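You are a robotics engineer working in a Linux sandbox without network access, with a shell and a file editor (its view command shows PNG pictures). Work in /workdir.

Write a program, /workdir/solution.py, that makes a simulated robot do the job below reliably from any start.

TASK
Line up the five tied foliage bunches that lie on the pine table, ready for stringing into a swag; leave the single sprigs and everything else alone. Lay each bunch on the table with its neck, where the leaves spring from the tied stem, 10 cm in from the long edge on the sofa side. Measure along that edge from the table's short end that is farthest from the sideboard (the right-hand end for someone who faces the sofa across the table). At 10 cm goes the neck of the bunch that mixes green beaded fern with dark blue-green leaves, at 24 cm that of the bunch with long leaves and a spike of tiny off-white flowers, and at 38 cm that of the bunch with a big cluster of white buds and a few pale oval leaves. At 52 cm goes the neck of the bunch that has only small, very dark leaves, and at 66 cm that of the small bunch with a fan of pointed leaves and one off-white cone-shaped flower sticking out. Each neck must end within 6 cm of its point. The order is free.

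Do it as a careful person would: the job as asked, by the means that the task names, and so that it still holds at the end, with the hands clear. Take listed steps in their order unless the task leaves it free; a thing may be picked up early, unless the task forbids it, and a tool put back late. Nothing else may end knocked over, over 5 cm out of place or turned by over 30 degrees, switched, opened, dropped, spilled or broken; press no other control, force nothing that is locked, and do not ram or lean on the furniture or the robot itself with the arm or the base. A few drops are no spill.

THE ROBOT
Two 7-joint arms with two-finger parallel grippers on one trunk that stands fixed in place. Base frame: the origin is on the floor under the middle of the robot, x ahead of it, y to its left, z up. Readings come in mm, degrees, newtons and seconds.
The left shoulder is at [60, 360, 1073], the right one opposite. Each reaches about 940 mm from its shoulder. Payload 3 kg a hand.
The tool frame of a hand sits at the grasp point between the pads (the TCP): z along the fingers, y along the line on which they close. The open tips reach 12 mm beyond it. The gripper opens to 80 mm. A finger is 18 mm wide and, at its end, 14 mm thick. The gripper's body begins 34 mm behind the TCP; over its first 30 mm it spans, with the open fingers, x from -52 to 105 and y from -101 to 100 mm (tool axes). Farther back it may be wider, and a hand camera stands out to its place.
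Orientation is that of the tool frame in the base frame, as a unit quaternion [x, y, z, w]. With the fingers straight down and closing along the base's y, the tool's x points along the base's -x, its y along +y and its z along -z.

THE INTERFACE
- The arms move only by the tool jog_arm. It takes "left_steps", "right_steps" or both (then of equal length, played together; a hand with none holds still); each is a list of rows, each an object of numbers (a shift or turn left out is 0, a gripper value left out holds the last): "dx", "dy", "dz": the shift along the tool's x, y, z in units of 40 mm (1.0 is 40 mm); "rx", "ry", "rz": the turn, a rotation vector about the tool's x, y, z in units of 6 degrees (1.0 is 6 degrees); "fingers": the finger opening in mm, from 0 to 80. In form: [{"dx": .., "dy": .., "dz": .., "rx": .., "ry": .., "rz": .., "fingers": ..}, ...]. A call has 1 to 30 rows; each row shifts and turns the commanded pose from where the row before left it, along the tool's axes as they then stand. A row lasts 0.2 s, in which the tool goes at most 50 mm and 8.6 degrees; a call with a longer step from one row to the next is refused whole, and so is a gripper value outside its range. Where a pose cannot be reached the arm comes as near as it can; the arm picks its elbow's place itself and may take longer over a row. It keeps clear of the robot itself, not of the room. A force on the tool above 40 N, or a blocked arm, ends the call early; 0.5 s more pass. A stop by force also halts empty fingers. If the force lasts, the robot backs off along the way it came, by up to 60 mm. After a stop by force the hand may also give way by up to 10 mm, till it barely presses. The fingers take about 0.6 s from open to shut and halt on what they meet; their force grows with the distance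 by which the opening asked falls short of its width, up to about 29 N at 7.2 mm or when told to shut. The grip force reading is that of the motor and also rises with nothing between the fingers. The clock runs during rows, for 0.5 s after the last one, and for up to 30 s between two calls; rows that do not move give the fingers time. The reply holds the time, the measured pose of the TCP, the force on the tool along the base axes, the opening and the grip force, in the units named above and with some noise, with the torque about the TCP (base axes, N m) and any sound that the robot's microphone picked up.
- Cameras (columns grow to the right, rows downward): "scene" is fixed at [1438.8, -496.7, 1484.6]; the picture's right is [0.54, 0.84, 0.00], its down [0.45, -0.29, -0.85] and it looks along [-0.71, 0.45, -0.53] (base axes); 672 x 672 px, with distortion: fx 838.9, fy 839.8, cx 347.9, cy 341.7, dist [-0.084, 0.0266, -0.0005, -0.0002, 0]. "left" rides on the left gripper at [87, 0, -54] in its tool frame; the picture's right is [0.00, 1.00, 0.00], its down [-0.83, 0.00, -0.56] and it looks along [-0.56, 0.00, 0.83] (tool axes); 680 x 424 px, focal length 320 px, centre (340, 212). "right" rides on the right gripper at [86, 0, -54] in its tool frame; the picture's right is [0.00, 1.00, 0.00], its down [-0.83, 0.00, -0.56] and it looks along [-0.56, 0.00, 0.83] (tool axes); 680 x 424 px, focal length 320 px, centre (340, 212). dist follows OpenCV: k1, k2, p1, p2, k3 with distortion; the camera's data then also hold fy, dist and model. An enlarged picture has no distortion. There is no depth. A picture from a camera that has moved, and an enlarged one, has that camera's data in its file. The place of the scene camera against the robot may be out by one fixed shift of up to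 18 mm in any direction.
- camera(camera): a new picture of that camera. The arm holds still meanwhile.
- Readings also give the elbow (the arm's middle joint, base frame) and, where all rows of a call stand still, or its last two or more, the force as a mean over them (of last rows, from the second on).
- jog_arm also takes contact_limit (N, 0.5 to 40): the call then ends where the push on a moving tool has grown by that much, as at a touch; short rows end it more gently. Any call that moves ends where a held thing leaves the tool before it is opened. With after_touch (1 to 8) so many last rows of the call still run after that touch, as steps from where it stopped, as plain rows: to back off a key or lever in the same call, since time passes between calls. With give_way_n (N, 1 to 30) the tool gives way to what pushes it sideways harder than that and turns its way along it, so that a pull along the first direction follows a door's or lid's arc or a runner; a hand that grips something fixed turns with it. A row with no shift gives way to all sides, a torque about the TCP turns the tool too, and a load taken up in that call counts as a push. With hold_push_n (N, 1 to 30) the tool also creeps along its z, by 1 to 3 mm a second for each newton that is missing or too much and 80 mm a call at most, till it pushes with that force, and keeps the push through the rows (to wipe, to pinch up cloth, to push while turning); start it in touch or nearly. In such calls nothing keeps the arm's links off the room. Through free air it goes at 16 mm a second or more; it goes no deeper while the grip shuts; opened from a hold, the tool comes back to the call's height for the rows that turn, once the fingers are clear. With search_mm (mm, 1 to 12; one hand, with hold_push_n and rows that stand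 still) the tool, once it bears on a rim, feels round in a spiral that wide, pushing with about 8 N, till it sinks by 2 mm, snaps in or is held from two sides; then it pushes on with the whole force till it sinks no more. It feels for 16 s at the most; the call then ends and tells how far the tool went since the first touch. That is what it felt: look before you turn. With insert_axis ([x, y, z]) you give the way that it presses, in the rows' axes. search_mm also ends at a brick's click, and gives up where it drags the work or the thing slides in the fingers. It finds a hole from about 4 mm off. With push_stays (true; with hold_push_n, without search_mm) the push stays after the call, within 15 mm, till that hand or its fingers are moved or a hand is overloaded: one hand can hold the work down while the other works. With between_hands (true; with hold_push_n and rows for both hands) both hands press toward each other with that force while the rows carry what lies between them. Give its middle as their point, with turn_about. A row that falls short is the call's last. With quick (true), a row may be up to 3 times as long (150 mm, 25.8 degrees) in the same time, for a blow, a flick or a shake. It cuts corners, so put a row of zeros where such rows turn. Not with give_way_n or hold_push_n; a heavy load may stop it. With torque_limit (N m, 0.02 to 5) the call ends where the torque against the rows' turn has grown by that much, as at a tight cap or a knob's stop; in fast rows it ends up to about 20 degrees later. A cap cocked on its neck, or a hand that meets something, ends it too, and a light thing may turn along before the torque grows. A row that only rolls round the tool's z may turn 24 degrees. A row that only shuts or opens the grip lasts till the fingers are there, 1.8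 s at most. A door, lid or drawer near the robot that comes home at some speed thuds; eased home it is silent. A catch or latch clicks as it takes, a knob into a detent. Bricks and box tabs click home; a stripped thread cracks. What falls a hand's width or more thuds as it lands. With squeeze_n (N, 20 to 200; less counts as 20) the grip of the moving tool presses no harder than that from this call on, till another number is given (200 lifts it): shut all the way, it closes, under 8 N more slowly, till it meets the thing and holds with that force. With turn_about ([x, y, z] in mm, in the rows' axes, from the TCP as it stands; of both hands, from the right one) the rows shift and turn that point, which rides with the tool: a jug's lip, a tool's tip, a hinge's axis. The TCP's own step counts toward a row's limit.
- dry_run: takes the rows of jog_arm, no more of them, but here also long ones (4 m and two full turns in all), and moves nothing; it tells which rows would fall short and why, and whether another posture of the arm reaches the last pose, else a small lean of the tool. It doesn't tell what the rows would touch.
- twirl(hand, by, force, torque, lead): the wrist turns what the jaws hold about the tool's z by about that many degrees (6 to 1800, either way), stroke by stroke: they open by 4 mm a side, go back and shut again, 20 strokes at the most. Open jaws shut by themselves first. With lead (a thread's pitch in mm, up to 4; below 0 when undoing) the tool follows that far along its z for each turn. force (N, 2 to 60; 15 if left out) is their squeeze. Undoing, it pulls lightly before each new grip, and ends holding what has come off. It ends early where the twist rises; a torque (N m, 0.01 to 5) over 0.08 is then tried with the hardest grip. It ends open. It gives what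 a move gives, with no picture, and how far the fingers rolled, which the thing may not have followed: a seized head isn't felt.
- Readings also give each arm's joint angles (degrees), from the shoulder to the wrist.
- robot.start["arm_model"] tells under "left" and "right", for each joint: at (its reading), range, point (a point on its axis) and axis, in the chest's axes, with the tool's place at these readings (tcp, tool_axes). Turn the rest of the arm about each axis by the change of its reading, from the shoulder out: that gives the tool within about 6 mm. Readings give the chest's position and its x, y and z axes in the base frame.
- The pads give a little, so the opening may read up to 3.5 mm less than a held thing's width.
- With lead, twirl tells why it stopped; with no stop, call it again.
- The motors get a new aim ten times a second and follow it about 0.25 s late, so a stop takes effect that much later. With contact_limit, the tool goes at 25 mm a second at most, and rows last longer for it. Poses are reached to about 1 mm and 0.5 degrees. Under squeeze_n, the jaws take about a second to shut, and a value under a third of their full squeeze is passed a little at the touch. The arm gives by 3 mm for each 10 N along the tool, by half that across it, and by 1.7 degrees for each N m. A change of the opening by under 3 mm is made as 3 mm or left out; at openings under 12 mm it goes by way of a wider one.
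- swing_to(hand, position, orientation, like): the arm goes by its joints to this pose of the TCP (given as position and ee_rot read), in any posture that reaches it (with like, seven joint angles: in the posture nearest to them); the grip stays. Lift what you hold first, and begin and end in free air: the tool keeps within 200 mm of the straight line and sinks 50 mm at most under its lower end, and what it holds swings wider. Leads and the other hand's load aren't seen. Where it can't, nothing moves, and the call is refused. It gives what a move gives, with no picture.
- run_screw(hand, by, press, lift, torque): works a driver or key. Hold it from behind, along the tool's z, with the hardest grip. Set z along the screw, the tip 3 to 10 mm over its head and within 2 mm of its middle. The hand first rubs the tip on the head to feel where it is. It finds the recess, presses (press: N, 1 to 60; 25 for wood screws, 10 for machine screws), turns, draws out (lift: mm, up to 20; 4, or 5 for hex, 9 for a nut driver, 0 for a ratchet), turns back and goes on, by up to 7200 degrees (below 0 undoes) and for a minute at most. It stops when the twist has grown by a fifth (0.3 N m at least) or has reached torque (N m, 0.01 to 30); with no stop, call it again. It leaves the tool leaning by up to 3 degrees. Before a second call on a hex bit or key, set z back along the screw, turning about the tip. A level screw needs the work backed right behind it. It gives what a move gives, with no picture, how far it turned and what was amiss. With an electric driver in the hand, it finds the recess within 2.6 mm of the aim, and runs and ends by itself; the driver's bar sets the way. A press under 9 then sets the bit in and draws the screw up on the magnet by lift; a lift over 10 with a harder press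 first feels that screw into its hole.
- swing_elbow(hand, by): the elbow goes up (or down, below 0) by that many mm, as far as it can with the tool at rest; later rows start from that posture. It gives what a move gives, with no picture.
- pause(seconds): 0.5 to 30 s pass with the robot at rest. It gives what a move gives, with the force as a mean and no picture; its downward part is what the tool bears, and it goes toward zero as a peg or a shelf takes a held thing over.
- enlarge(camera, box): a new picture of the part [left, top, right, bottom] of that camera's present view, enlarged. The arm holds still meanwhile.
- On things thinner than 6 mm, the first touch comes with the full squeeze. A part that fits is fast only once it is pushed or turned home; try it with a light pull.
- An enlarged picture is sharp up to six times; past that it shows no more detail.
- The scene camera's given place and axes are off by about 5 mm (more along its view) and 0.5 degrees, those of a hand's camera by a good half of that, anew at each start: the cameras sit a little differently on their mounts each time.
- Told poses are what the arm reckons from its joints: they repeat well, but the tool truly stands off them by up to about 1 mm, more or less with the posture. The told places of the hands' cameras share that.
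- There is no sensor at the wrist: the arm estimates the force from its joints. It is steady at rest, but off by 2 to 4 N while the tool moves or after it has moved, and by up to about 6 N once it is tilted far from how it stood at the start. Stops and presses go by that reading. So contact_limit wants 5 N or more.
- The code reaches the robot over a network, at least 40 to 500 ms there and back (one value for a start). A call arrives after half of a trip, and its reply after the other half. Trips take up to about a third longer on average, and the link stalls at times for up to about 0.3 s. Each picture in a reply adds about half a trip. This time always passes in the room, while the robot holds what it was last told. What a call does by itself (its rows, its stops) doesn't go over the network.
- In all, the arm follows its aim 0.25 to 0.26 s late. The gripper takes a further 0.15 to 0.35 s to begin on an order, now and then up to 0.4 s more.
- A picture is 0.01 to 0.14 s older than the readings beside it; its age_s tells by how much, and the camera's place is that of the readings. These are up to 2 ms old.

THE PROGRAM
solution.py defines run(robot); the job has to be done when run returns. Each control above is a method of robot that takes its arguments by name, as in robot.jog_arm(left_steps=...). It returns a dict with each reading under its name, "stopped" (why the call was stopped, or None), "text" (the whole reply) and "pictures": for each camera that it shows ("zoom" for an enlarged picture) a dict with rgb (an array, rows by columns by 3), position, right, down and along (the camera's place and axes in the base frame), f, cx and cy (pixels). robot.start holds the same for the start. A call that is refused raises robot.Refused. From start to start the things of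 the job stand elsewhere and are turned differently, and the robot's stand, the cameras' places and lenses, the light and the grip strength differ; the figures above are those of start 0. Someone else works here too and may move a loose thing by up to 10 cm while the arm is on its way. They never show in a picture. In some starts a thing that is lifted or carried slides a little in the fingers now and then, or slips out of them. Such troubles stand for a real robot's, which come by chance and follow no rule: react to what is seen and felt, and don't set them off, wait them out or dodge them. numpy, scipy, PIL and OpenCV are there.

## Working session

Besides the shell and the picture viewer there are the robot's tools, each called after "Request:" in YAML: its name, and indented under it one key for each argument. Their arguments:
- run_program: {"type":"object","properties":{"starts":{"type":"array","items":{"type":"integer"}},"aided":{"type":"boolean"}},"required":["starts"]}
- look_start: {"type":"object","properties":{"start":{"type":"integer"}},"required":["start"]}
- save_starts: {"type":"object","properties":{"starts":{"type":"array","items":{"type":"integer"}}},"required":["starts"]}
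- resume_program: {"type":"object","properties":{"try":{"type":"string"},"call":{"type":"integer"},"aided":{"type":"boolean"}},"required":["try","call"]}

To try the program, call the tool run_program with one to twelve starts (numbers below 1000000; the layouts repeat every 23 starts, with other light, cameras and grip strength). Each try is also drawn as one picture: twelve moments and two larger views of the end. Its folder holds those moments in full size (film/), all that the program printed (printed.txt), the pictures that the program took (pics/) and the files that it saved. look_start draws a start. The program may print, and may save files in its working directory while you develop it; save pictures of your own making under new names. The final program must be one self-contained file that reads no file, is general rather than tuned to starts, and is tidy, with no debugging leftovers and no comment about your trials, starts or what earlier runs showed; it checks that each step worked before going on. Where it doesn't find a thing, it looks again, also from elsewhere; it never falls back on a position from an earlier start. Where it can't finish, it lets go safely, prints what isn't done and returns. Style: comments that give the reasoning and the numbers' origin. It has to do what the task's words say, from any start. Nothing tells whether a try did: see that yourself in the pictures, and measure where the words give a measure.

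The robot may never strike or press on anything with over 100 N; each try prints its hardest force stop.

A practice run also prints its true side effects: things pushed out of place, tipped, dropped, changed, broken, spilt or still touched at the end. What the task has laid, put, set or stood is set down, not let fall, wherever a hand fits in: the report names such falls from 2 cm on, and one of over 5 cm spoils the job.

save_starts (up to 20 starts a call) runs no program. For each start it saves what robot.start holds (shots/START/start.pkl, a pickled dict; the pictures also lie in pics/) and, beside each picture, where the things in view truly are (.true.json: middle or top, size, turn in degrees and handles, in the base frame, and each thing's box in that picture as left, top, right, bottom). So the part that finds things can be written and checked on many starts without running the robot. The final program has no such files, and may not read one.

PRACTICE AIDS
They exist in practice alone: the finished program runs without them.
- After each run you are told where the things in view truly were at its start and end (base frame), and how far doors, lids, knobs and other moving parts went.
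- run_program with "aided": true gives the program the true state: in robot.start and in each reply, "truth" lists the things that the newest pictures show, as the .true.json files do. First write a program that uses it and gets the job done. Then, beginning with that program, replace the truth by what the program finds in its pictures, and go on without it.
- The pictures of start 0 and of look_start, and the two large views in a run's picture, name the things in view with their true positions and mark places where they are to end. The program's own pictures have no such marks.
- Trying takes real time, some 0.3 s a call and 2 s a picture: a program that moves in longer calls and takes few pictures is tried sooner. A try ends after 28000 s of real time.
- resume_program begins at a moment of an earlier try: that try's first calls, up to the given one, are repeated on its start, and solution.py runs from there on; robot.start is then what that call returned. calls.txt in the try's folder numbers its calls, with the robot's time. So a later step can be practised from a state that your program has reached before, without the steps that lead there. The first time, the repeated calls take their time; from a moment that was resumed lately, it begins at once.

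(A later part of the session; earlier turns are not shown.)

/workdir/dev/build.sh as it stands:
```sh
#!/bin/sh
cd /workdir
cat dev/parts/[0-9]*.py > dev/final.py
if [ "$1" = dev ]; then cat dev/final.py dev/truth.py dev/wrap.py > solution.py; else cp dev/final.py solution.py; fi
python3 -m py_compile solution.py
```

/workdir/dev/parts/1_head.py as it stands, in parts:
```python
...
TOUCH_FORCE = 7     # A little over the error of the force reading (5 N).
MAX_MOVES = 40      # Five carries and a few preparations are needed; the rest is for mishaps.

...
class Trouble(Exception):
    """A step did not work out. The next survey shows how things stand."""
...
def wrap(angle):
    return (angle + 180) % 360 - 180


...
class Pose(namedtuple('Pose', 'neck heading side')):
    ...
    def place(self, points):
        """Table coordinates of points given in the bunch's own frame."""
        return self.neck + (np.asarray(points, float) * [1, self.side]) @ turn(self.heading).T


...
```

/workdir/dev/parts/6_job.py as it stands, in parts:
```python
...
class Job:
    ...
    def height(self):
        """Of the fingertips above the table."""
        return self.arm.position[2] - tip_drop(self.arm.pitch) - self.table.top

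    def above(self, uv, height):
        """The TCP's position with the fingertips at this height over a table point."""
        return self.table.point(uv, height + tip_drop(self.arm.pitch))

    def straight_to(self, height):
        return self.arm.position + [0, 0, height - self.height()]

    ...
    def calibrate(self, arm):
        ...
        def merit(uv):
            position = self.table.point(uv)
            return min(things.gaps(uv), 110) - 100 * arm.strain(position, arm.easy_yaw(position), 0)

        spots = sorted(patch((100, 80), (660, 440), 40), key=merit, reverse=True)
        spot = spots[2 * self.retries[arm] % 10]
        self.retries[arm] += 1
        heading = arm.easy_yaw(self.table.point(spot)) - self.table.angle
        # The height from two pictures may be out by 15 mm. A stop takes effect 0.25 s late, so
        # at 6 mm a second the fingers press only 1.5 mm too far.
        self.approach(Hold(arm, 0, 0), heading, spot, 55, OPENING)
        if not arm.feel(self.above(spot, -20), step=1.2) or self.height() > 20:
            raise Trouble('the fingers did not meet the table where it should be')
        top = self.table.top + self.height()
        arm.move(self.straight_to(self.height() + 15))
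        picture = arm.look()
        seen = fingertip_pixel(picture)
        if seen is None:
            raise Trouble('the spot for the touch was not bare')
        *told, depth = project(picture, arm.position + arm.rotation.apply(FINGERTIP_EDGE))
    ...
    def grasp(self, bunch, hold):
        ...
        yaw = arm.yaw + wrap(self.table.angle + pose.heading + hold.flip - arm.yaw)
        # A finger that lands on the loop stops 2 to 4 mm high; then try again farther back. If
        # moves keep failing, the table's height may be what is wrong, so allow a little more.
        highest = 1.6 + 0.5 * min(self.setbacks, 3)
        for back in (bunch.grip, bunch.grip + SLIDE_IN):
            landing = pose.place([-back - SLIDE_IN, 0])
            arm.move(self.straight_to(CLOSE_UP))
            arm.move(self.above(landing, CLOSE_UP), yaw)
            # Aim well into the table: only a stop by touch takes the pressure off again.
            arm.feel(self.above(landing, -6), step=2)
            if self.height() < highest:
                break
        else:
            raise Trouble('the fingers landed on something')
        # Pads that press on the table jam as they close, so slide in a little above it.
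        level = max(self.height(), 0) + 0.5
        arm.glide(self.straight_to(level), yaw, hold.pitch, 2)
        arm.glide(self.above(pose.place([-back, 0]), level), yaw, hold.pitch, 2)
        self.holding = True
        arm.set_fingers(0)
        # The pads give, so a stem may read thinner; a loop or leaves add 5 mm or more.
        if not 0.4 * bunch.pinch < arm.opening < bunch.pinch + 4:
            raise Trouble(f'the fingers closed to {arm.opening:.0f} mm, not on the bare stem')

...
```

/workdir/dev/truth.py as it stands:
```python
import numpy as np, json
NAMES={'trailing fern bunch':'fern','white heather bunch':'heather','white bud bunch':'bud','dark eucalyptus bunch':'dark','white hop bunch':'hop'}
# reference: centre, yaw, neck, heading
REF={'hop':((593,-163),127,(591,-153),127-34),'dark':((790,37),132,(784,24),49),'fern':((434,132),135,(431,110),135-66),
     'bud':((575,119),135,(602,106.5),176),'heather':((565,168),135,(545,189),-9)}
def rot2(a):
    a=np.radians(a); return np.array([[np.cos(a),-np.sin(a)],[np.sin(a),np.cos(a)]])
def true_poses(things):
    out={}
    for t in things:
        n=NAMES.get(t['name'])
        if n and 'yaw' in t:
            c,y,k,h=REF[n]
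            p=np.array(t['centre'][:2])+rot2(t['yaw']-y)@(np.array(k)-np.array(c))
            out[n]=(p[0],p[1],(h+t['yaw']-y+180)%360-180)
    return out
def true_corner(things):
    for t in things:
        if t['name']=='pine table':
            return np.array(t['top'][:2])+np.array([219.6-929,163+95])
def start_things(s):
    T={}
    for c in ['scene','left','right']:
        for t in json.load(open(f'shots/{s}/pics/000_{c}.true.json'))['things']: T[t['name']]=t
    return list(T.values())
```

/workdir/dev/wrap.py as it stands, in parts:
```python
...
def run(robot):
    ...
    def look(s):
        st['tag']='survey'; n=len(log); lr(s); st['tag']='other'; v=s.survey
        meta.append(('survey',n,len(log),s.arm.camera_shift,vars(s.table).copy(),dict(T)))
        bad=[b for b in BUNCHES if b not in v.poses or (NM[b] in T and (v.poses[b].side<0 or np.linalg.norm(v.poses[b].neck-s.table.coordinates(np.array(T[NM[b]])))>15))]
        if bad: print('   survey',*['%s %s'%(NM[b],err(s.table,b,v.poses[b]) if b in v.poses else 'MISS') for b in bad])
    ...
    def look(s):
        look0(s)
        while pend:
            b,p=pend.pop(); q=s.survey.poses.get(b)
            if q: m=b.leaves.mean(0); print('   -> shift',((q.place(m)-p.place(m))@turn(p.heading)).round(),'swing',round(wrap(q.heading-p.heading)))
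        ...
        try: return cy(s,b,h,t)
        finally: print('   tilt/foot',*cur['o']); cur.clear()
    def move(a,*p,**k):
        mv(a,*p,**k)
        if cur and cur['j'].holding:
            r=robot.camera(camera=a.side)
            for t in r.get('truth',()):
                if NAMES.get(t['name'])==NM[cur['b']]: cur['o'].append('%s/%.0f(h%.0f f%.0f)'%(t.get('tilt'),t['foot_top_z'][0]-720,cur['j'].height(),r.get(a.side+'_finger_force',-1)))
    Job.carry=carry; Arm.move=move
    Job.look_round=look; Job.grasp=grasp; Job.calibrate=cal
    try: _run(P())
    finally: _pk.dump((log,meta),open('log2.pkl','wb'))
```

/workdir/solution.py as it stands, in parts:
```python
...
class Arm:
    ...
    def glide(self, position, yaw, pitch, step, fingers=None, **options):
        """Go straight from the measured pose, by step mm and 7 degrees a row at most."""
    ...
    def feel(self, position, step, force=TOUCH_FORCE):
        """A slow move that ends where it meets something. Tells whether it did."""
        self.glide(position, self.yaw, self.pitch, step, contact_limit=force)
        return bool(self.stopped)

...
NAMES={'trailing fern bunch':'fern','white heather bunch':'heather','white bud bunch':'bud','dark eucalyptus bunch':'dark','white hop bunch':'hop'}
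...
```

Request:
run_program:
  starts: [3014,3024]
  aided: true

```text
start 3014: the program ran to its end; ended at 410 s after 239 calls; force stops 0; side effects: none; picture: runs/042_start3014/film.png
truly, at the start (base frame, mm): white hop bunch middle [584.0, -146.0, 725.0], turned 163.0 degrees; pine table top [964.0, -130.0, 720.0], turned 135.0 degrees; dark eucalyptus bunch middle [794.0, 43.0, 734.0], turned 60.0 degrees; white bud bunch middle [610.0, 84.0, 729.0], turned 135.0 degrees; trailing fern bunch middle [469.0, 97.0, 724.0], turned 135.0 degrees; white heather bunch middle [601.0, 133.0, 727.0], turned 135.0 degrees; dark eucalyptus spray of the trailing fern bunch middle [474.0, 173.0, 732.0], turned to 1.3 degrees (shut 0.0, open 30.0); bead fern spray of the trailing fern bunch middle [509.0, 165.0, 728.0], turned to -0.4 degrees (shut 0.0, open 30.0); main spray of the trailing fern bunch middle [528.0, 175.0, 724.0], turned to 1.3 degrees (shut 0.0, open 30.0); main spray of the white bud bunch middle [518.0, 100.0, 731.0], turned to 3.7 degrees (shut 0.0, open 30.0); sage leaf spray of the white bud bunch middle [574.0, 116.0, 736.0], turned to 0.4 degrees (shut 0.0, open 30.0); white bud spray of the white bud bunch middle [563.0, 67.0, 738.0], turned to -4.8 degrees (shut 0.0, open 30.0); leaf rosette of the white heather bunch middle [614.0, 124.0, 730.0], turned to -0.8 degrees (shut 0.0, open 30.0); willow leaf spray of the white hop bunch middle [564.0, -90.0, 730.0], turned to -0.3 degrees (shut 0.0, open 30.0); main spray of the white hop bunch middle [571.0, -91.0, 725.0], turned to 0.6 degrees (shut 0.0, open 30.0); white hop spray of the white hop bunch middle [505.0, -101.0, 732.0], turned to -0.5 degrees (shut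 0.0, open 30.0)
truly, at the end (base frame, mm): white hop bunch middle [792.0, -278.0, 725.0], turned 82.0 degrees; pine table top [964.0, -130.0, 720.0], turned 135.0 degrees; dark eucalyptus bunch middle [703.0, -161.0, 734.0], turned 125.0 degrees; white bud bunch middle [617.0, -49.0, 727.0], turned 26.0 degrees; trailing fern bunch middle [407.0, 145.0, 724.0], turned 120.0 degrees; white heather bunch middle [528.0, 33.0, 727.0], turned -162.0 degrees; white bud spray of the white bud bunch middle [618.0, -1.0, 740.0], turned to -4.8 degrees (shut 0.0, open 30.0); sage leaf spray of the white bud bunch middle [659.0, -26.0, 733.0], turned to -0.5 degrees (shut 0.0, open 30.0); main spray of the white bud bunch middle [662.0, 32.0, 731.0], turned to 1.7 degrees (shut 0.0, open 30.0); short piece of twine middle [621.0, -85.0, 721.0]; leaf rosette of the white heather bunch middle [541.0, 41.0, 730.0], turned to -1.1 degrees (shut 0.0, open 30.0); main spray of the white heather bunch middle [605.0, 91.0, 729.0], turned to -0.3 degrees (shut 0.0, open 30.0); dark eucalyptus spray of the dark eucalyptus bunch middle [742.0, -136.0, 736.0], turned to -2.0 degrees (shut 0.0, open 30.0); willow leaf spray of the white heather bunch middle [568.0, 108.0, 728.0], turned to -0.2 degrees (shut 0.0, open 30.0); main spray of the dark eucalyptus bunch middle [766.0, -115.0, 729.0], turned to -0.0 degrees (shut 0.0, open 30.0); twine offcut middle [851.0, -67.0, 721.0]
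truly, parts that move: dark eucalyptus spray of the trailing fern bunch turns from 0 (shut) to 30 (open) degrees: 1.3 at the start, -5.3 to 1.3 on the way, 1.3 at the end; bead fern spray of the trailing fern bunch turns from 0 (shut) to 30 (open) degrees: -0.4 at the start, -2.7 to -0.3 on the way, -0.3 at the end; main spray of the trailing fern bunch turns from 0 (shut) to 30 (open) degrees: 1.3 at the start, -7.6 to 1.4 on the way, 1.4 at the end; main spray of the white bud bunch turns from 0 (shut) to 30 (open) degrees: 3.7 at the start, -0.9 to 3.7 on the way, 1.7 at the end; sage leaf spray of the white bud bunch turns from 0 (shut) to 30 (open) degrees: 0.4 at the start, -0.6 to 1 on the way, -0.5 at the end; white bud spray of the white bud bunch turns from 0 (shut) to 30 (open) degrees: -4.8 at the start, -4.8 to -3.5 on the way, -4.8 at the end; leaf rosette of the white heather bunch turns from 0 (shut) to 30 (open) degrees: -0.8 at the start, -2.3 to -0.8 on the way, -1.1 at the end; willow leaf spray of the white hop bunch turns from 0 (shut) to 30 (open) degrees: -0.3 at the start, -2.1 to 0.8 on the way, -0.4 at the end
   cal right [ 3.5 -3.4] 715.5 720.3 [256. 121.] -44.9
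Carry: cone flower bunch, right arm
   fit 0.88 (-2.1 3.6 0) (-1.7 -0.4 -2) f0 p0 h1.6 w4.4
  That did not work: stopped in row 6 (right hand): the held thing left the tool; the commanded pose is now the measured one
Carry: cone flower bunch, right arm
   fit 0.86 (-1.2 4.5 0) (-2.7 0.1 -2) f0 p-6 h0.9 w4.2
Sweep: white bud bunch, right arm
Carry: white bud bunch, right arm
   fit 0.85 (3.0 2.8 0) (-4.0 -0.9 -3) f0 p6 h0.5 w3.9
Carry: fern bunch, right arm
   fit 0.83 (-7.5 4.2 0) (-2.2 0.2 2) f0 p0 h1.1 w3.6
Carry: flower spike bunch, right arm
   fit 0.86 (-5.3 -1.6 -1) (-1.9 1.4 1) f0 p0 h1.3 w8.6
   cal left [-1.1  1.8] 720.3 720.7 [257. 121.] -44.9
Carry: dark leaf bunch, left arm
   fit 0.79 (-2.2 -0.7 0) (0.2 -0.1 3) f0 p-6 h1.7 w5.5
Drag: dark leaf bunch, right arm
   at [ 26. -47.] dir 16 L45 aside-30 p0 from [460. 102.] 43 h2.9 left1 
   -> shift [12. 16.] swing 14
Carry: dark leaf bunch, right arm
   fit 0.87 (-2.5 -2.7 0) (-1.8 -1.0 2) f0 p0 h1.1 w5.2
Done: the neck of the fern bunch is 7 mm from its point
Done: the neck of the flower spike bunch is 4 mm from its point
Done: the neck of the white bud bunch is 3 mm from its point
Done: the neck of the dark leaf bunch is 3 mm from its point
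Done: the neck of the cone flower bunch is 6 mm from its point

start 3024: the program ran to its end; ended at 323 s after 200 calls; force stops 1, the hardest at 40 N; side effects: none; picture: runs/042_start3024/film.png
truly, at the start (base frame, mm): white hop bunch middle [533.0, -194.0, 725.0], turned 135.0 degrees; pine table top [894.0, -130.0, 720.0], turned 135.0 degrees; dark eucalyptus bunch middle [847.0, -6.0, 734.0], turned -177.0 degrees; white bud bunch middle [539.0, 84.0, 729.0], turned 135.0 degrees; trailing fern bunch middle [398.0, 97.0, 724.0], turned 135.0 degrees; white heather bunch middle [530.0, 133.0, 727.0], turned 135.0 degrees; willow leaf spray of the white hop bunch middle [542.0, -136.0, 730.0], turned to -0.0 degrees (shut 0.0, open 30.0); main spray of the white hop bunch middle [547.0, -140.0, 724.0], turned to 0.4 degrees (shut 0.0, open 30.0); willow leaf spray of the white heather bunch middle [614.0, 131.0, 728.0], turned to -0.2 degrees (shut 0.0, open 30.0); leaf rosette of the white heather bunch middle [543.0, 124.0, 730.0], turned to -0.8 degrees (shut 0.0, open 30.0); white hop spray of the white hop bunch middle [484.0, -118.0, 732.0], turned to -1.0 degrees (shut 0.0, open 30.0); main spray of the trailing fern bunch middle [458.0, 175.0, 724.0], turned to 1.3 degrees (shut 0.0, open 30.0); sage leaf spray of the white bud bunch middle [504.0, 116.0, 736.0], turned to 0.4 degrees (shut 0.0, open 30.0); bead fern spray of the trailing fern bunch middle [439.0, 165.0, 728.0], turned to -0.4 degrees (shut 0.0, open 30.0); main spray of the white heather bunch middle [617.0, 91.0, 729.0], turned to -0.3 degrees (shut 0.0, open 30.0); short piece of twine middle [512.0, -73.0, 721.0]
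truly, at the end (base frame, mm): white hop bunch middle [718.0, -284.0, 725.0], turned 82.0 degrees; pine table top [894.0, -130.0, 720.0], turned 135.0 degrees; dark eucalyptus bunch middle [631.0, -163.0, 734.0], turned 125.0 degrees; white bud bunch middle [553.0, -62.0, 727.0], turned 9.0 degrees; trailing fern bunch middle [331.0, 141.0, 724.0], turned 129.0 degrees; white heather bunch middle [456.0, 25.0, 727.0], turned -171.0 degrees; white bud spray of the white bud bunch middle [568.0, -16.0, 740.0], turned to -4.8 degrees (shut 0.0, open 30.0); sage leaf spray of the white bud bunch middle [600.0, -53.0, 733.0], turned to -0.5 degrees (shut 0.0, open 30.0); main spray of the white bud bunch middle [620.0, 3.0, 731.0], turned to 1.2 degrees (shut 0.0, open 30.0); short piece of twine middle [513.0, -77.0, 721.0]; main spray of the white heather bunch middle [541.0, 71.0, 729.0], turned to -0.3 degrees (shut 0.0, open 30.0); leaf rosette of the white heather bunch middle [471.0, 31.0, 730.0], turned to -1.2 degrees (shut 0.0, open 30.0); willow leaf spray of the white heather bunch middle [507.0, 93.0, 728.0], turned to -0.2 degrees (shut 0.0, open 30.0); dark eucalyptus spray of the dark eucalyptus bunch middle [669.0, -138.0, 736.0], turned to -2.0 degrees (shut 0.0, open 30.0); main spray of the dark eucalyptus bunch middle [694.0, -117.0, 729.0], turned to -0.0 degrees (shut 0.0, open 30.0); twine offcut middle [781.0, -67.0, 721.0]
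truly, parts that move: willow leaf spray of the white hop bunch turns from 0 (shut) to 30 (open) degrees: -0 at the start, -2.1 to -0 on the way, -0.1 at the end; main spray of the white hop bunch turns from 0 (shut) to 30 (open) degrees: 0.4 at the start, -1.1 to 0.4 on the way, 0.4 at the end; willow leaf spray of the white heather bunch turns from 0 (shut) to 30 (open) degrees: -0.2 at the start, -5.6 to 0.2 on the way, -0.2 at the end; leaf rosette of the white heather bunch turns from 0 (shut) to 30 (open) degrees: -0.8 at the start, -2.3 to -0.8 on the way, -1.2 at the end; white hop spray of the white hop bunch turns from 0 (shut) to 30 (open) degrees: -1 at the start, -2.3 to -0.9 on the way, -0.9 at the end; main spray of the trailing fern bunch turns from 0 (shut) to 30 (open) degrees: 1.3 at the start, -7 to 6.1 on the way, 1.2 at the end; sage leaf spray of the white bud bunch turns from 0 (shut) to 30 (open) degrees: 0.4 at the start, -1.1 to 1.1 on the way, -0.5 at the end; bead fern spray of the trailing fern bunch turns from 0 (shut) to 30 (open) degrees: -0.4 at the start, -2.8 to 2 on the way, -0.4 at the end
   cal right [-1.7  3.2] 720.3 721.2 [187. 120.] -44.9
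Carry: cone flower bunch, right arm
   fit 0.79 (4.9 -4.3 0) (2.4 -0.6 -2) f0 p0 h0.9 w4.7
   survey hop (4.8 14.7 -3)
Sweep: white bud bunch, right arm
   survey hop (4.8 14.7 -3)
Carry: white bud bunch, right arm
   fit 0.62 (-2.8 2.7 -1) (3.3 -3.9 -4M) f0 p0 h0.8 w4.3
   survey hop (4.8 14.7 -3)
Carry: fern bunch, right arm
   fit 0.73 (-1.1 -5.9 0) (2.3 -2.0 2) f0 p0 h0.2 w4.7
   survey hop (4.8 14.7 -3)
Carry: flower spike bunch, right arm
   fit 0.66 (1.4 4.9 -1) (0.1 0.3 1) f0 p0 h1.1 w9.0
   survey hop (4.8 14.7 -3)
Drag: dark leaf bunch, right arm
   at [ 5. -3.] dir 50 L94 aside50 p30 from [567. 370.] 145 h20.6 left1 
   survey hop (4.8 14.7 -3)
   -> shift [59. 63.] swing -9
Carry: dark leaf bunch, right arm
   fit 0.64 (0.2 1.5 0) (2.3 0.7 5) f0 p-12 h1.0 w5.9
   survey hop (4.8 14.7 -3)
Carry: dark leaf bunch, right arm
   fit 0.59 (1.1 1.3 0) (0.5 0.6 5) f0 p0 h1.1 w5.3
   survey hop (4.8 14.7 -3)
Done: the neck of the fern bunch is 9 mm from its point
Done: the neck of the flower spike bunch is 3 mm from its point
Done: the neck of the white bud bunch is 4 mm from its point
Done: the neck of the dark leaf bunch is 7 mm from its point
Done: the neck of the cone flower bunch is 15 mm from its point
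```

```bash
cd /workdir && cp dev/cand_041.py solution.py; grep -n -B3 -A2 "STOPS 1" runs/042_start3024/jog.txt | head -7 | cut -c1-230; echo; sed -n '/^3[0-9] /,/^4[2-9] /p' runs/042_start3014/jog.txt | head -16 | cut -c1-200; python3 dev/t17.py runs/042_start3014 1 6 260 -20 360 280
```

```text
51-71 jog r [595.7, 73.1, 775.6] y177 p0 w24.5 J[22, 51, 20, 91, -23, 42, -125] F[2, -2, 1] 
52-73 jog r [595.7, 73.0, 774.7] y177 p0 w24.5 J[22, 51, 20, 91, -23, 42, -125] F[2, -1, 0] 
53-74 jog r [589.9, 77.4, 775.8] y174 p0 w24.5 J[23, 50, 20, 92, -22, 42, -122] F[1, -2, 0] 
54:75 jog r [589.7, 78.7, 732.9] y174 p0 w24.5 J[24, 55, 18, 89, -24, 40, -121] F[1, -2, 0] stopped in row 24 (right hand): the force on the tool passed its limit at 40 N (the readings are from after the stop); the commanded pose 
55:76 jog r [589.7, 78.6, 734.5] y174 p0 w24.5 J[24, 55, 18, 89, -24, 40, -121] F[1, -2, 0]  STOPS 1,
56:77 jog r [585.4, 79.1, 733.5] y174 p0 w24.5 J[24, 55, 18, 90, -24, 39, -121] F[2, -2, -1]  STOPS 1,
57:78 jog r [585.6, 79.0, 734.0] y174 p0 w4.3 J[24, 55, 18, 90, -24, 39, -121] F[3, -2, 1]  STOPS 1,

31 jog r [612.0, -39.0, 1074.7] y45 p0 w80.1 J[16, 16, 16, 97, -5, 68, -12] F[0, 0, 0] 
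32 jog r [594.0, -165.7, 851.9] y129 p0 w23.9 J[-1, 24, 21, 123, -15, 35, -99] F[0, -1, 0] 
33 jog r [593.1, -166.7, 775.0] y129 p0 w23.9 J[2, 34, 16, 121, -20, 27, -95] F[0, -1, -1] 
35 jog r [593.4, -166.6, 773.7] y129 p0 w23.9 J[2, 35, 16, 121, -21, 27, -95] F[0, -1, -1] 
36 jog r [595.9, -164.7, 774.6] y125 p0 w23.9 J[2, 35, 16, 121, -20, 27, -93] F[0, -1, -2] 
37 jog r [596.3, -164.9, 732.2] y125 p0 w23.9 J[4, 41, 14, 118, -22, 24, -91] F[-1, 0, -1] stopped in row 25 (right hand): the force on the tool changed by as much as was asked; the commanded pose now
38 jog r [596.3, -164.9, 732.2] y125 p0 w23.9 J[5, 41, 13, 118, -22, 24, -91] F[0, 0, -1] 
39 jog r [592.6, -160.5, 733.7] y126 p0 w23.9 J[5, 40, 13, 119, -22, 24, -90] F[1, 0, -1] 
40 jog r [592.7, -160.6, 733.9] y126 p0 w4.4 J[5, 40, 14, 119, -22, 23, -91] F[1, 0, -1] 
41 jog r [592.3, -161.0, 778.9] y126 p0 w4.4 J[3, 34, 16, 121, -20, 28, -92] F[0, -1, -2] 
42 jog r [681.9, -223.7, 778.1] y86 p0 w0.0 J[4, 41, 9, 106, -10, 34, -68] F[0, -1, -1] stopped in row 6 (right hand): the held thing left the tool; the commanded pose is now the measured one
12 surveys
1 033_zoom.png 93 {'fern': ([191.0, 107.0], 114), 'flow': ([214.0, 246.0], 36), 'dark': ([433.0, 311.0], 21), 'cone': ([422.0, 40.0], 176), 'whit': ([314.0, 230.0], -139)}
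2 058_zoom.png 76 {'fern': ([191.0, 107.0], 114), 'cone': ([499.0, 64.0], 148), 'flow': ([214.0, 246.0], 36), 'dark': ([433.0, 311.0], 21), 'whit': ([314.0, 230.0], -139)}
3 088_zoom.png 184 {'fern': ([191.0, 107.0], 114), 'flow': ([214.0, 246.0], 36), 'cone': ([667.0, 103.0], 92), 'dark': ([433.0, 311.0], 21), 'whit': ([314.0, 230.0], -139)}
4 105_zoom.png 180 {'fern': ([191.0, 107.0], 114), 'flow': ([203.0, 249.0], 45), 'cone': ([667.0, 103.0], 92), 'dark': ([433.0, 311.0], 21), 'whit': ([311.0, 233.0], -137)}
5 135_zoom.png 175 {'fern': ([188.0, 106.0], 113), 'flow': ([203.0, 249.0], 45), 'cone': ([667.0, 103.0], 92), 'dark': ([433.0, 311.0], 21), 'whit': ([384.0, 102.0], 112)}
6 161_zoom.png 184 {'fern': ([106.0, 94.0], 99), 'flow': ([203.0, 247.0], 47), 'cone': ([667.0, 105.0], 92), 'dark': ([433.0, 311.0], 21), 'whit': ([384.0, 102.0], 112)}
```

View /workdir/dev/v.png

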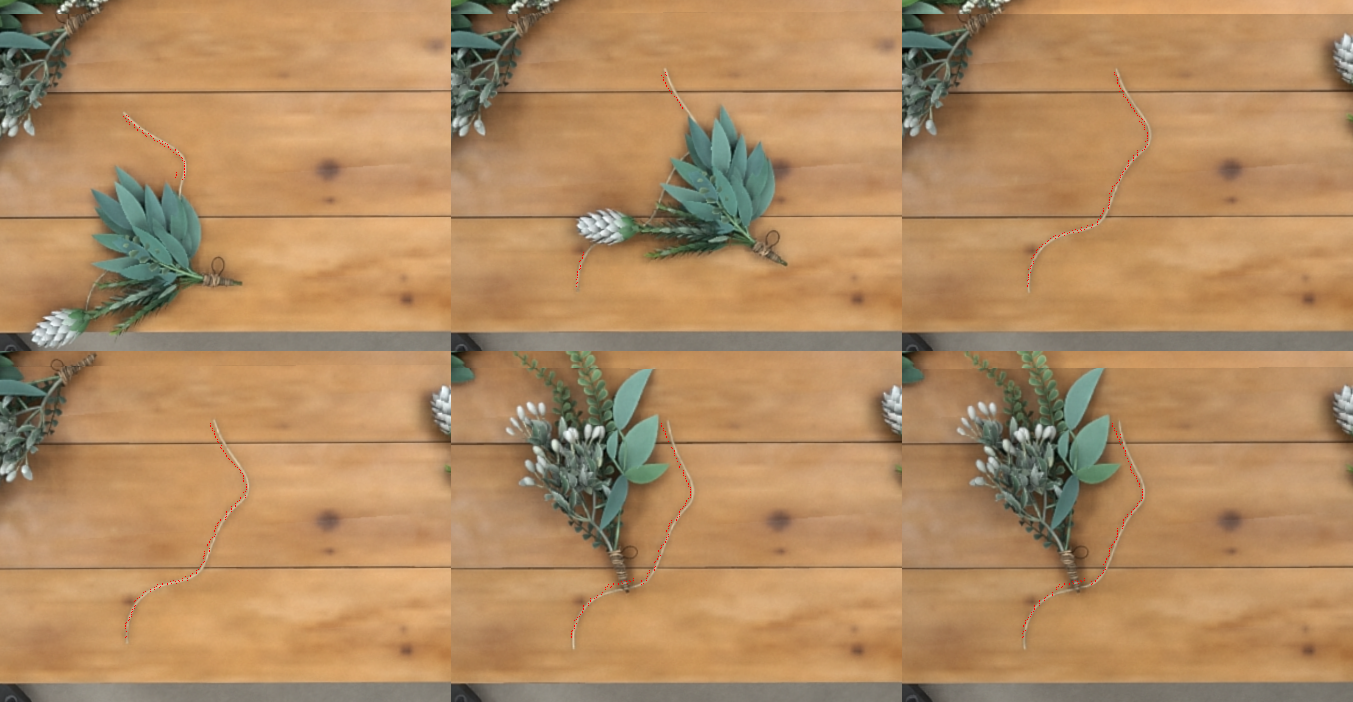

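```bash
cd /workdir && cat > dev/probe2.py <<'E'


def run(robot):
    arm=Arm(robot,'right')
    def show(tag):
        r=robot.camera(camera='right'); o=[]
        for t in r['truth']:
            if t['name'] in('white hop bunch','short piece of twine'): o.append('%s %s tilt %s foot %.0f'%(t['name'][:9],np.round(t['centre']).tolist(),t.get('tilt'),t['foot_top_z'][0]-720))
        print(tag,arm.position.round(),arm.opening,*o)
    show('top')
    a=arm.position.copy(); b=np.array([681.9,-223.7,778.1]); y=arm.yaw
    for k in (.25,.5,.75,1,1.3):
        arm.glide(a+k*(b-a),y+k*(86-126),0,30); show(k)
        if arm.stopped: print(arm.stopped); break
E
cat dev/cand_041.py dev/probe2.py > solution.py
```

```text
(no output)
```

Request:
resume_program:
  try: "042_start3014"
  call: 41
  aided: true

```text
start 3014: the program crashed; ended at 75 s after 1 calls; force stops 0; side effects: bunch hop is still touched; picture: runs/043_start3014/film.png
truly, at the start (base frame, mm): white hop bunch middle [584.0, -146.0, 725.0], turned 163.0 degrees; pine table top [964.0, -130.0, 720.0], turned 135.0 degrees; dark eucalyptus bunch middle [794.0, 43.0, 734.0], turned 60.0 degrees; white bud bunch middle [610.0, 84.0, 729.0], turned 135.0 degrees; trailing fern bunch middle [469.0, 97.0, 724.0], turned 135.0 degrees; white heather bunch middle [601.0, 133.0, 727.0], turned 135.0 degrees; dark eucalyptus spray of the trailing fern bunch middle [474.0, 173.0, 732.0], turned to 1.3 degrees (shut 0.0, open 30.0); bead fern spray of the trailing fern bunch middle [509.0, 165.0, 728.0], turned to -0.4 degrees (shut 0.0, open 30.0); main spray of the trailing fern bunch middle [528.0, 175.0, 724.0], turned to 1.3 degrees (shut 0.0, open 30.0); main spray of the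 white bud bunch middle [518.0, 100.0, 731.0], turned to 3.7 degrees (shut 0.0, open 30.0); sage leaf spray of the white bud bunch middle [574.0, 116.0, 736.0], turned to 0.4 degrees (shut 0.0, open 30.0); white bud spray of the white bud bunch middle [563.0, 67.0, 738.0], turned to -4.8 degrees (shut 0.0, open 30.0); leaf rosette of the white heather bunch middle [614.0, 124.0, 730.0], turned to -0.8 degrees (shut 0.0, open 30.0); willow leaf spray of the white hop bunch middle [564.0, -90.0, 730.0], turned to -0.3 degrees (shut 0.0, open 30.0); main spray of the white hop bunch middle [571.0, -91.0, 725.0], turned to 0.6 degrees (shut 0.0, open 30.0); white hop spray of the white hop bunch middle [505.0, -101.0, 732.0], turned to -0.5 degrees (shut 0.0, open 30.0)
truly, at the end (base frame, mm): white hop bunch middle [584.0, -146.0, 766.0], turned 164.0 degrees; pine table top [964.0, -130.0, 720.0], turned 135.0 degrees; dark eucalyptus bunch middle [794.0, 43.0, 734.0], turned 60.0 degrees; white bud bunch middle [610.0, 84.0, 729.0], turned 135.0 degrees; trailing fern bunch middle [469.0, 97.0, 724.0], turned 135.0 degrees; white heather bunch middle [601.0, 133.0, 727.0], turned 135.0 degrees; main spray of the white hop bunch middle [575.0, -96.0, 744.0], turned to -0.6 degrees (shut 0.0, open 30.0); willow leaf spray of the white hop bunch middle [566.0, -92.0, 749.0], turned to 0.9 degrees (shut 0.0, open 30.0); short piece of twine middle [583.0, -73.0, 721.0]; white hop spray of the white hop bunch middle [508.0, -103.0, 743.0], turned to 0.7 degrees (shut 0.0, open 30.0); white bud spray of the white bud bunch middle [563.0, 67.0, 738.0], turned to -4.8 degrees (shut 0.0, open 30.0); main spray of the white heather bunch middle [687.0, 91.0, 729.0], turned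 to -0.3 degrees (shut 0.0, open 30.0); main spray of the white bud bunch middle [518.0, 100.0, 731.0], turned to 3.7 degrees (shut 0.0, open 30.0); sage leaf spray of the white bud bunch middle [574.0, 116.0, 736.0], turned to 0.4 degrees (shut 0.0, open 30.0); twine offcut middle [851.0, -67.0, 721.0]; leaf rosette of the white heather bunch middle [614.0, 124.0, 730.0], turned to -0.8 degrees (shut 0.0, open 30.0)
truly, parts that move: dark eucalyptus spray of the trailing fern bunch turns from 0 (shut) to 30 (open) degrees: 1.3 at the start, 1.3 to 1.3 on the way, 1.3 at the end; bead fern spray of the trailing fern bunch turns from 0 (shut) to 30 (open) degrees: -0.4 at the start, -0.4 to -0.4 on the way, -0.4 at the end; main spray of the trailing fern bunch turns from 0 (shut) to 30 (open) degrees: 1.3 at the start, 1.3 to 1.3 on the way, 1.3 at the end; main spray of the white bud bunch turns from 0 (shut) to 30 (open) degrees: 3.7 at the start, 3.7 to 3.7 on the way, 3.7 at the end; sage leaf spray of the white bud bunch turns from 0 (shut) to 30 (open) degrees: 0.4 at the start, 0.4 to 0.4 on the way, 0.4 at the end; white bud spray of the white bud bunch turns from 0 (shut) to 30 (open) degrees: -4.8 at the start, -4.8 to -4.8 on the way, -4.8 at the end; leaf rosette of the white heather bunch turns from 0 (shut) to 30 (open) degrees: -0.8 at the start, -0.8 to -0.8 on the way, -0.8 at the end; willow leaf spray of the white hop bunch turns from 0 (shut) to 30 (open) degrees: -0.3 at the start, -0.3 to 0.9 on the way, 0.9 at the end
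Traceback (most recent call last):
  File "solution.py", line 1290, in run
    show('top')
    ~~~~^^^^^^^
  File "solution.py", line 1288, in show
    if t['name'] in('white hop bunch','short piece of twine'): o.append('%s %s tilt %s foot %.0f'%(t['name'][:9],np.round(t['centre']).tolist(),t.get('tilt'),t['foot_top_z'][0]-720))
                                                                                                                                                              ~^^^^^^^^^^^^^^
KeyError: 'foot_top_z'
```

```bash
cd /workdir && cp dev/cand_041.py solution.py
python3 - <<'E'
import re,glob
rows=[]
for f in sorted(glob.glob('/workdir/runs/0[34]*/printed.txt')):
    L=open(f).read().split('\n')
    for i,l in enumerate(L):
        m=re.search(r'f(\d+) p(-?\d+) h(-?[\d.]+) w([\d.]+)',l)
        if m and i+1<len(L) and 'tilt/foot' in L[i+1]:
            t=re.findall(r'(\d+)/(-?\d+)\(',L[i+1]); e=re.findall(r'\((-?[\d.]+) (-?[\d.]+) (-?\d+)M?\)',l)
            rows.append((L[i-1].split()[1],float(m[3]),'f%s p%s'%(m[1],m[2]),m[4],e[-1][:2],t))
for r in sorted(rows):
    if r[0] in('cone','dark','fern'): print(*r)
E
python3 - <<'E'
import glob,re,numpy as np
# heights at landing, after the rise, after the slide, after closing
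o=[]
for f in glob.glob('/workdir/runs/04[02]*/jog.txt')+glob.glob('/workdir/runs/033*/jog.txt'):
    L=[l for l in open(f)]
    Z=[float(re.search(r'\[.*?, .*?, (.*?)\]',l)[1]) for l in L]; W=[float(re.search(r' w([\d.]+)',l)[1]) for l in L]
    for i in range(4,len(L)):
        if 22<W[i-1]<26 and W[i]<12 and Z[i]<745: o.append(np.array(Z[i-2:i+1])-Z[i-3])
o=np.array(o); print(len(o),o.mean(0).round(2),o.std(0).round(2),o.min(0),o.max(0))
E
```

```text
cone -0.2 f0 p0 5.0 ('1.8', '1.3') [('0', '47'), ('0', '47')]
cone 0.4 f0 p0 4.5 ('1.0', '-0.5') [('1', '46'), ('1', '48')]
cone 0.9 f0 p0 5.0 ('1.2', '-0.1') [('6', '44'), ('6', '44')]
cone 0.9 f0 p0 5.0 ('2.0', '1.4') [('0', '44'), ('1', '43')]
cone 1.1 f0 p0 4.8 ('0.9', '-2.4') [('0', '44'), ('0', '46')]
cone 1.1 f0 p0 4.9 ('0.8', '-1.3') [('2', '45'), ('2', '45')]
dark -0.2 f0 p-6 5.9 ('-1.5', '0.2') [('0', '47'), ('0', '46')]
dark 0.0 f180 p18 5.9 ('-0.6', '-0.3') [('7', '32'), ('8', '30')]
dark 0.4 f0 p0 5.6 ('0.5', '-1.8') [('1', '44'), ('1', '43')]
dark 0.8 f0 p0 5.3 ('-2.0', '1.4') [('0', '46'), ('1', '45')]
dark 1.0 f0 p-12 5.8 ('-3.0', '-1.3') [('4', '40'), ('4', '39')]
dark 1.0 f180 p0 5.3 ('-0.6', '-0.5') [('0', '46'), ('0', '45')]
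dark 1.0 f180 p0 5.9 ('-0.2', '-0.2') [('0', '46'), ('1', '45')]
dark 1.0 f180 p12 6.3 ('1.1', '0.2') [('0', '46'), ('1', '1')]
dark 1.1 f0 p-6 5.6 ('-2.9', '0.0') [('1', '45'), ('8', '33')]
dark 1.1 f0 p0 5.9 ('1.1', '-1.9') [('0', '43'), ('0', '43')]
dark 1.1 f180 p0 5.8 ('1.4', '0.1') [('1', '43'), ('1', '43')]
dark 1.5 f180 p18 5.3 ('-0.5', '-0.1') [('17', '14'), ('17', '15')]
fern 0.5 f0 p0 4.3 ('-0.2', '0.4') [('10', '32'), ('11', '27')]
fern 0.5 f0 p0 4.7 ('0.4', '-1.8') [('13', '25'), ('13', '24')]
fern 0.6 f0 p0 4.2 ('-0.1', '-1.1') [('2', '44'), ('2', '44')]
fern 1.1 f0 p0 4.7 ('0.9', '-1.0') [('13', '25'), ('13', '24')]
fern 1.5 f0 p0 4.1 ('-0.5', '-0.1') [('12', '26'), ('12', '25')]
fern 1.6 f0 p0 4.4 ('0.7', '-1.8') [('10', '26'), ('11', '26')]
63 [0.17 0.92 0.96] [0.39 0.41 0.42] [-0.2  0.1  0.1] [1.6 2.2 2.2]
```

```bash
cd /workdir && python3 - <<'E'
import glob,re,numpy as np
o=[]
for f in sorted(glob.glob('/workdir/runs/04[02]*/jog.txt')+glob.glob('/workdir/runs/033*/jog.txt')):
    L=[l for l in open(f)]
    Z=[float(re.search(r'\[.*?, .*?, (.*?)\]',l)[1]) for l in L]; W=[float(re.search(r' w([\d.]+)',l)[1]) for l in L]
    P=[int(re.search(r' p(-?\d+)',l)[1]) for l in L]; F=[int(re.search(r'F\[.*?, .*?, (.*?)\]',l)[1]) for l in L]
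    s=[]
    for i in range(4,len(L)):
        if 22<W[i-1]<26 and W[i]<12 and Z[i]<745:
            p=np.radians(abs(P[i-3])); d=12*np.cos(p)+9*np.sin(p)
            s.append('%.1f/%.1f(F%d%s)'%(Z[i-3]-720-d,Z[i]-720-d,F[i-3]-F[i-4],'' if abs(P[i-3])<2 else ' p%d'%P[i-3]))
    cal=re.findall(r'cal (\w)\w+ \[.*?\] [\d.]+ ([\d.]+)',open(f.replace('jog','printed')).read())
    print(f.split('/')[-2][4:],*[a+b for a,b in cal],*s)
E
```

```text
start54 r720.5 l720.1 0.6/1.6(F1) 0.7/1.8(F2 p5) 0.5/1.3(F1) 0.5/1.2(F1) 0.2/0.9(F2)
start57 r720.9 l721.1 0.7/1.4(F1) 0.7/2.2(F-1) 0.5/1.7(F1) 0.9/1.9(F0) 0.8/1.5(F-1 p-11) 0.9/1.8(F0)
start59 r720.6 l720.6 0.3/1.7(F3) 0.5/2.4(F0) 0.6/1.6(F3) 0.4/0.8(F-1) 0.3/2.5(F0)
start65 r720.4 l720.3 0.6/0.8(F0) 0.7/1.6(F1) 0.6/1.8(F1) 0.5/1.3(F1) 0.9/2.1(F1 p-5)
start68 r720.3 l720.6 0.2/0.7(F0) 0.7/1.8(F1 p5) 0.5/1.7(F0) 0.5/1.5(F0) 0.7/0.9(F1 p-5)
start2004 r719.8 l720.2 -0.5/-0.4(F0) -0.5/0.2(F1 p6) -0.3/0.9(F3) -0.3/0.4(F1) 0.3/1.8(F-1 p17) 0.1/1.2(F0) -0.5/-0.3(F0 p-5)
start70 r720.0 l720.3 0.2/0.4(F0) 0.0/0.7(F0 p6) 0.0/0.6(F0) 0.1/1.4(F0) 0.2/1.3(F-1) 0.1/0.8(F1)
start81 r719.8 0.1/0.9(F1) -0.1/0.9(F2 p-11) -0.1/0.4(F0 p5) -0.1/1.3(F0) -0.1/0.8(F0)
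start89 r719.6 l720.0 -0.2/0.5(F2) -0.5/0.8(F-1 p6) -0.5/0.9(F0) -0.4/0.1(F0) 0.1/1.1(F0 p11) -0.5/0.6(F1 p-6)
start3014 r720.3 l720.7 0.2/1.9(F1) 0.2/1.4(F-1 p-5) 0.5/1.0(F1 p5) 0.3/1.4(F2) 0.2/1.6(F0) 0.9/2.6(F0 p-5) 0.4/1.4(F1)
start3024 r721.2 1.1/2.1(F2) 0.9/2.0(F0) 0.9/1.4(F0) 1.4/2.3(F2) 1.3/2.2(F1 p-12) 1.1/2.3(F-1)
```

```bash
cd /workdir && ls runs/043_start3014/pics | tail -3; grep -n "w[3-9]\.[0-9] " runs/040_start70/jog.txt | cut -c1-50 | head -20; ls runs/040_start70/pics | grep -v zoom | tr '\n' ' '
```

```text
054_right.json
054_right.png
27:39 jog r [590.5, -159.0, 732.4] y125 p0 w4.5 J[
28:40 jog r [591.1, -159.9, 778.7] y125 p0 w4.5 J[
29:41 jog r [776.8, -293.9, 780.2] y45 p0 w4.5 J[6
30:42 jog r [777.2, -293.3, 732.2] y45 p0 w4.5 J[6
56:77 jog r [660.0, 76.6, 733.6] y176 p5 w3.9 J[25
57:78 jog r [660.0, 76.8, 780.0] y176 p5 w3.9 J[24
58:79 jog r [581.0, -94.9, 780.0] y45 p5 w3.9 J[34
59:80 jog r [581.5, -94.4, 733.8] y45 p5 w3.9 J[33
74:100 jog r [459.1, 53.1, 732.6] y69 p0 w4.2 J[45
75:101 jog r [458.9, 53.1, 779.3] y69 p0 w4.2 J[45
76:102 jog r [383.7, 99.5, 778.9] y55 p0 w4.2 J[56
77:103 jog r [383.7, 99.3, 732.6] y55 p0 w4.2 J[55
92:123 jog r [553.5, 157.2, 733.4] y5 p0 w8.7 J[52
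93:124 jog r [553.9, 157.8, 778.1] y5 p0 w8.7 J[53
94:125 jog r [482.0, 5.0, 779.4] y45 p0 w8.7 J[41,
95:126 jog r [482.2, 5.3, 733.2] y45 p0 w8.7 J[41,
136:181 jog l [753.4, 52.8, 733.3] y160 p0 w5.3 J[
137:182 jog l [753.1, 53.1, 779.5] y161 p0 w5.3 J[
138:183 jog l [708.2, 63.9, 779.6] y-89 p0 w5.3 J[
139:184 jog l [707.7, 64.8, 733.0] y-89 p0 w5.3 J[
000_left.json 000_left.png 000_right.json 000_right.png 000_scene.json 000_scene.png 003_left.json 003_left.png 006_left.json 006_left.png 027_right.json 027_right.png 041_right.json 041_right.png 052_right.json 052_right.png 054_right.json 054_right.png 092_right.json 092_right.png 101_right.json 101_right.png 104_right.json 104_right.png 121_right.json 121_right.png 130_right.json 130_right.png 132_right.json 132_right.png 149_right.json 149_right.png 158_right.json 158_right.png 160_right.json 160_right.png 202_left.json 202_left.png 216_left.json 216_left.png 225_left.json 225_left.png 227_left.json 227_left.png 247_right.json 247_right.png 255_right.json 255_right.png 257_right.json 257_right.png 
```

```bash
cd /workdir && python3 - <<'E'
import cv2,numpy as np
F=['043_start3014/pics/054_right','040_start70/pics/052_right','040_start70/pics/255_right','040_start70/pics/225_left']
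I=[cv2.resize(cv2.imread('runs/'+f+'.png'),None,fx=.75,fy=.75,interpolation=cv2.INTER_AREA) for f in F]
cv2.imwrite('dev/v.png',np.vstack([np.hstack(I[:2]),np.hstack(I[2:])]))
E
```

```text
(no output)
```

View /workdir/dev/v.png

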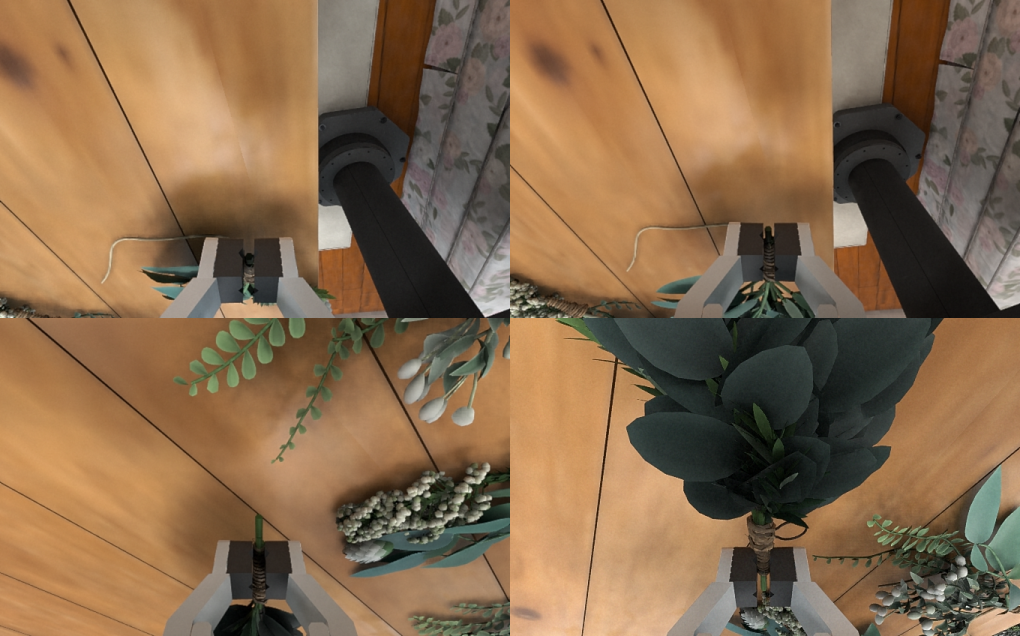

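```bash
cd /workdir && python3 - <<'E'
p='dev/parts/6_job.py'; s=open(p).read()
old=s[s.index("            # Aim well into the table"):s.index("        self.holding = True")]
new='''            # Aim well into the table: only a stop by touch takes the pressure off again.
            if not arm.feel(self.above(landing, 5), step=2):
                arm.feel(self.above(landing, -6), step=TOUCH_STEP)
            if self.height() < highest:
                break
        else:
            raise Trouble('the fingers landed on something')
        # Pads that press on the table jam as they close, and 1.5 mm above it they barely catch a
        # thin stem. So rise by a hair from where they landed, and slide in on that level.
        arm.glide(self.straight_to(self.height() + 0.4), yaw, hold.pitch, 2)
        arm.glide(self.above(pose.place([-back, 0]), self.height()), yaw, hold.pitch, 2)
'''
s=s.replace(old,new)
s=s.replace('''        # The height from two pictures may be out by 15 mm. A stop takes effect 0.25 s late, so
        # at 6 mm a second the fingers press only 1.5 mm too far.
''','''        # The height from two pictures may be out by 15 mm.
''').replace("step=1.2)","step=TOUCH_STEP)")
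open(p,'w').write(s)
p='dev/parts/1_head.py'; s=open(p).read()
s=s.replace('''MAX_MOVES = 40 ''','''TOUCH_STEP = 1.2    # A row's way onto the table. A stop comes 0.25 s late: 1.5 mm too far.
MAX_MOVES = 40 ''')
open(p,'w').write(s)
p='dev/wrap.py'; s=open(p).read()
s=s.replace('''    Job.carry=carry; Arm.move=move''','''    pairs=[]; gr2=grasp
    def grasp(s,b,h):
        o=gr2(s,b,h); pairs.append(dict(b=NM[b],flip=h.flip,pitch=h.pitch,pos=s.arm.position,rot=s.arm.rotation.as_quat(),before=s.arm.look(),after=[])); return o
    Job.carry=carry; Arm.move=move''')
s=s.replace('''                if NAMES.get(t['name'])==NM[cur['b']]: cur['o'].append('%s/%.0f(h%.0f f%.0f)'%(t.get('tilt'),t['foot_top_z'][0]-720,cur['j'].height(),r.get(a.side+'_finger_force',-1)))''','''                if NAMES.get(t['name'])==NM[cur['b']]: cur['o'].append('%s/%.0f'%(t.get('tilt'),t['foot_top_z'][0]-720)); pairs[-1]['after'].append((r['pictures'][a.side]['rgb'],t.get('tilt'),t['foot_top_z'][0]-720))''')
s=s.replace("finally: _pk.dump((log,meta),open('log2.pkl','wb'))","finally: _pk.dump(pairs,open('pairs.pkl','wb'))")
open(p,'w').write(s)
E
sh dev/build.sh dev
```

```text
(no output)
```

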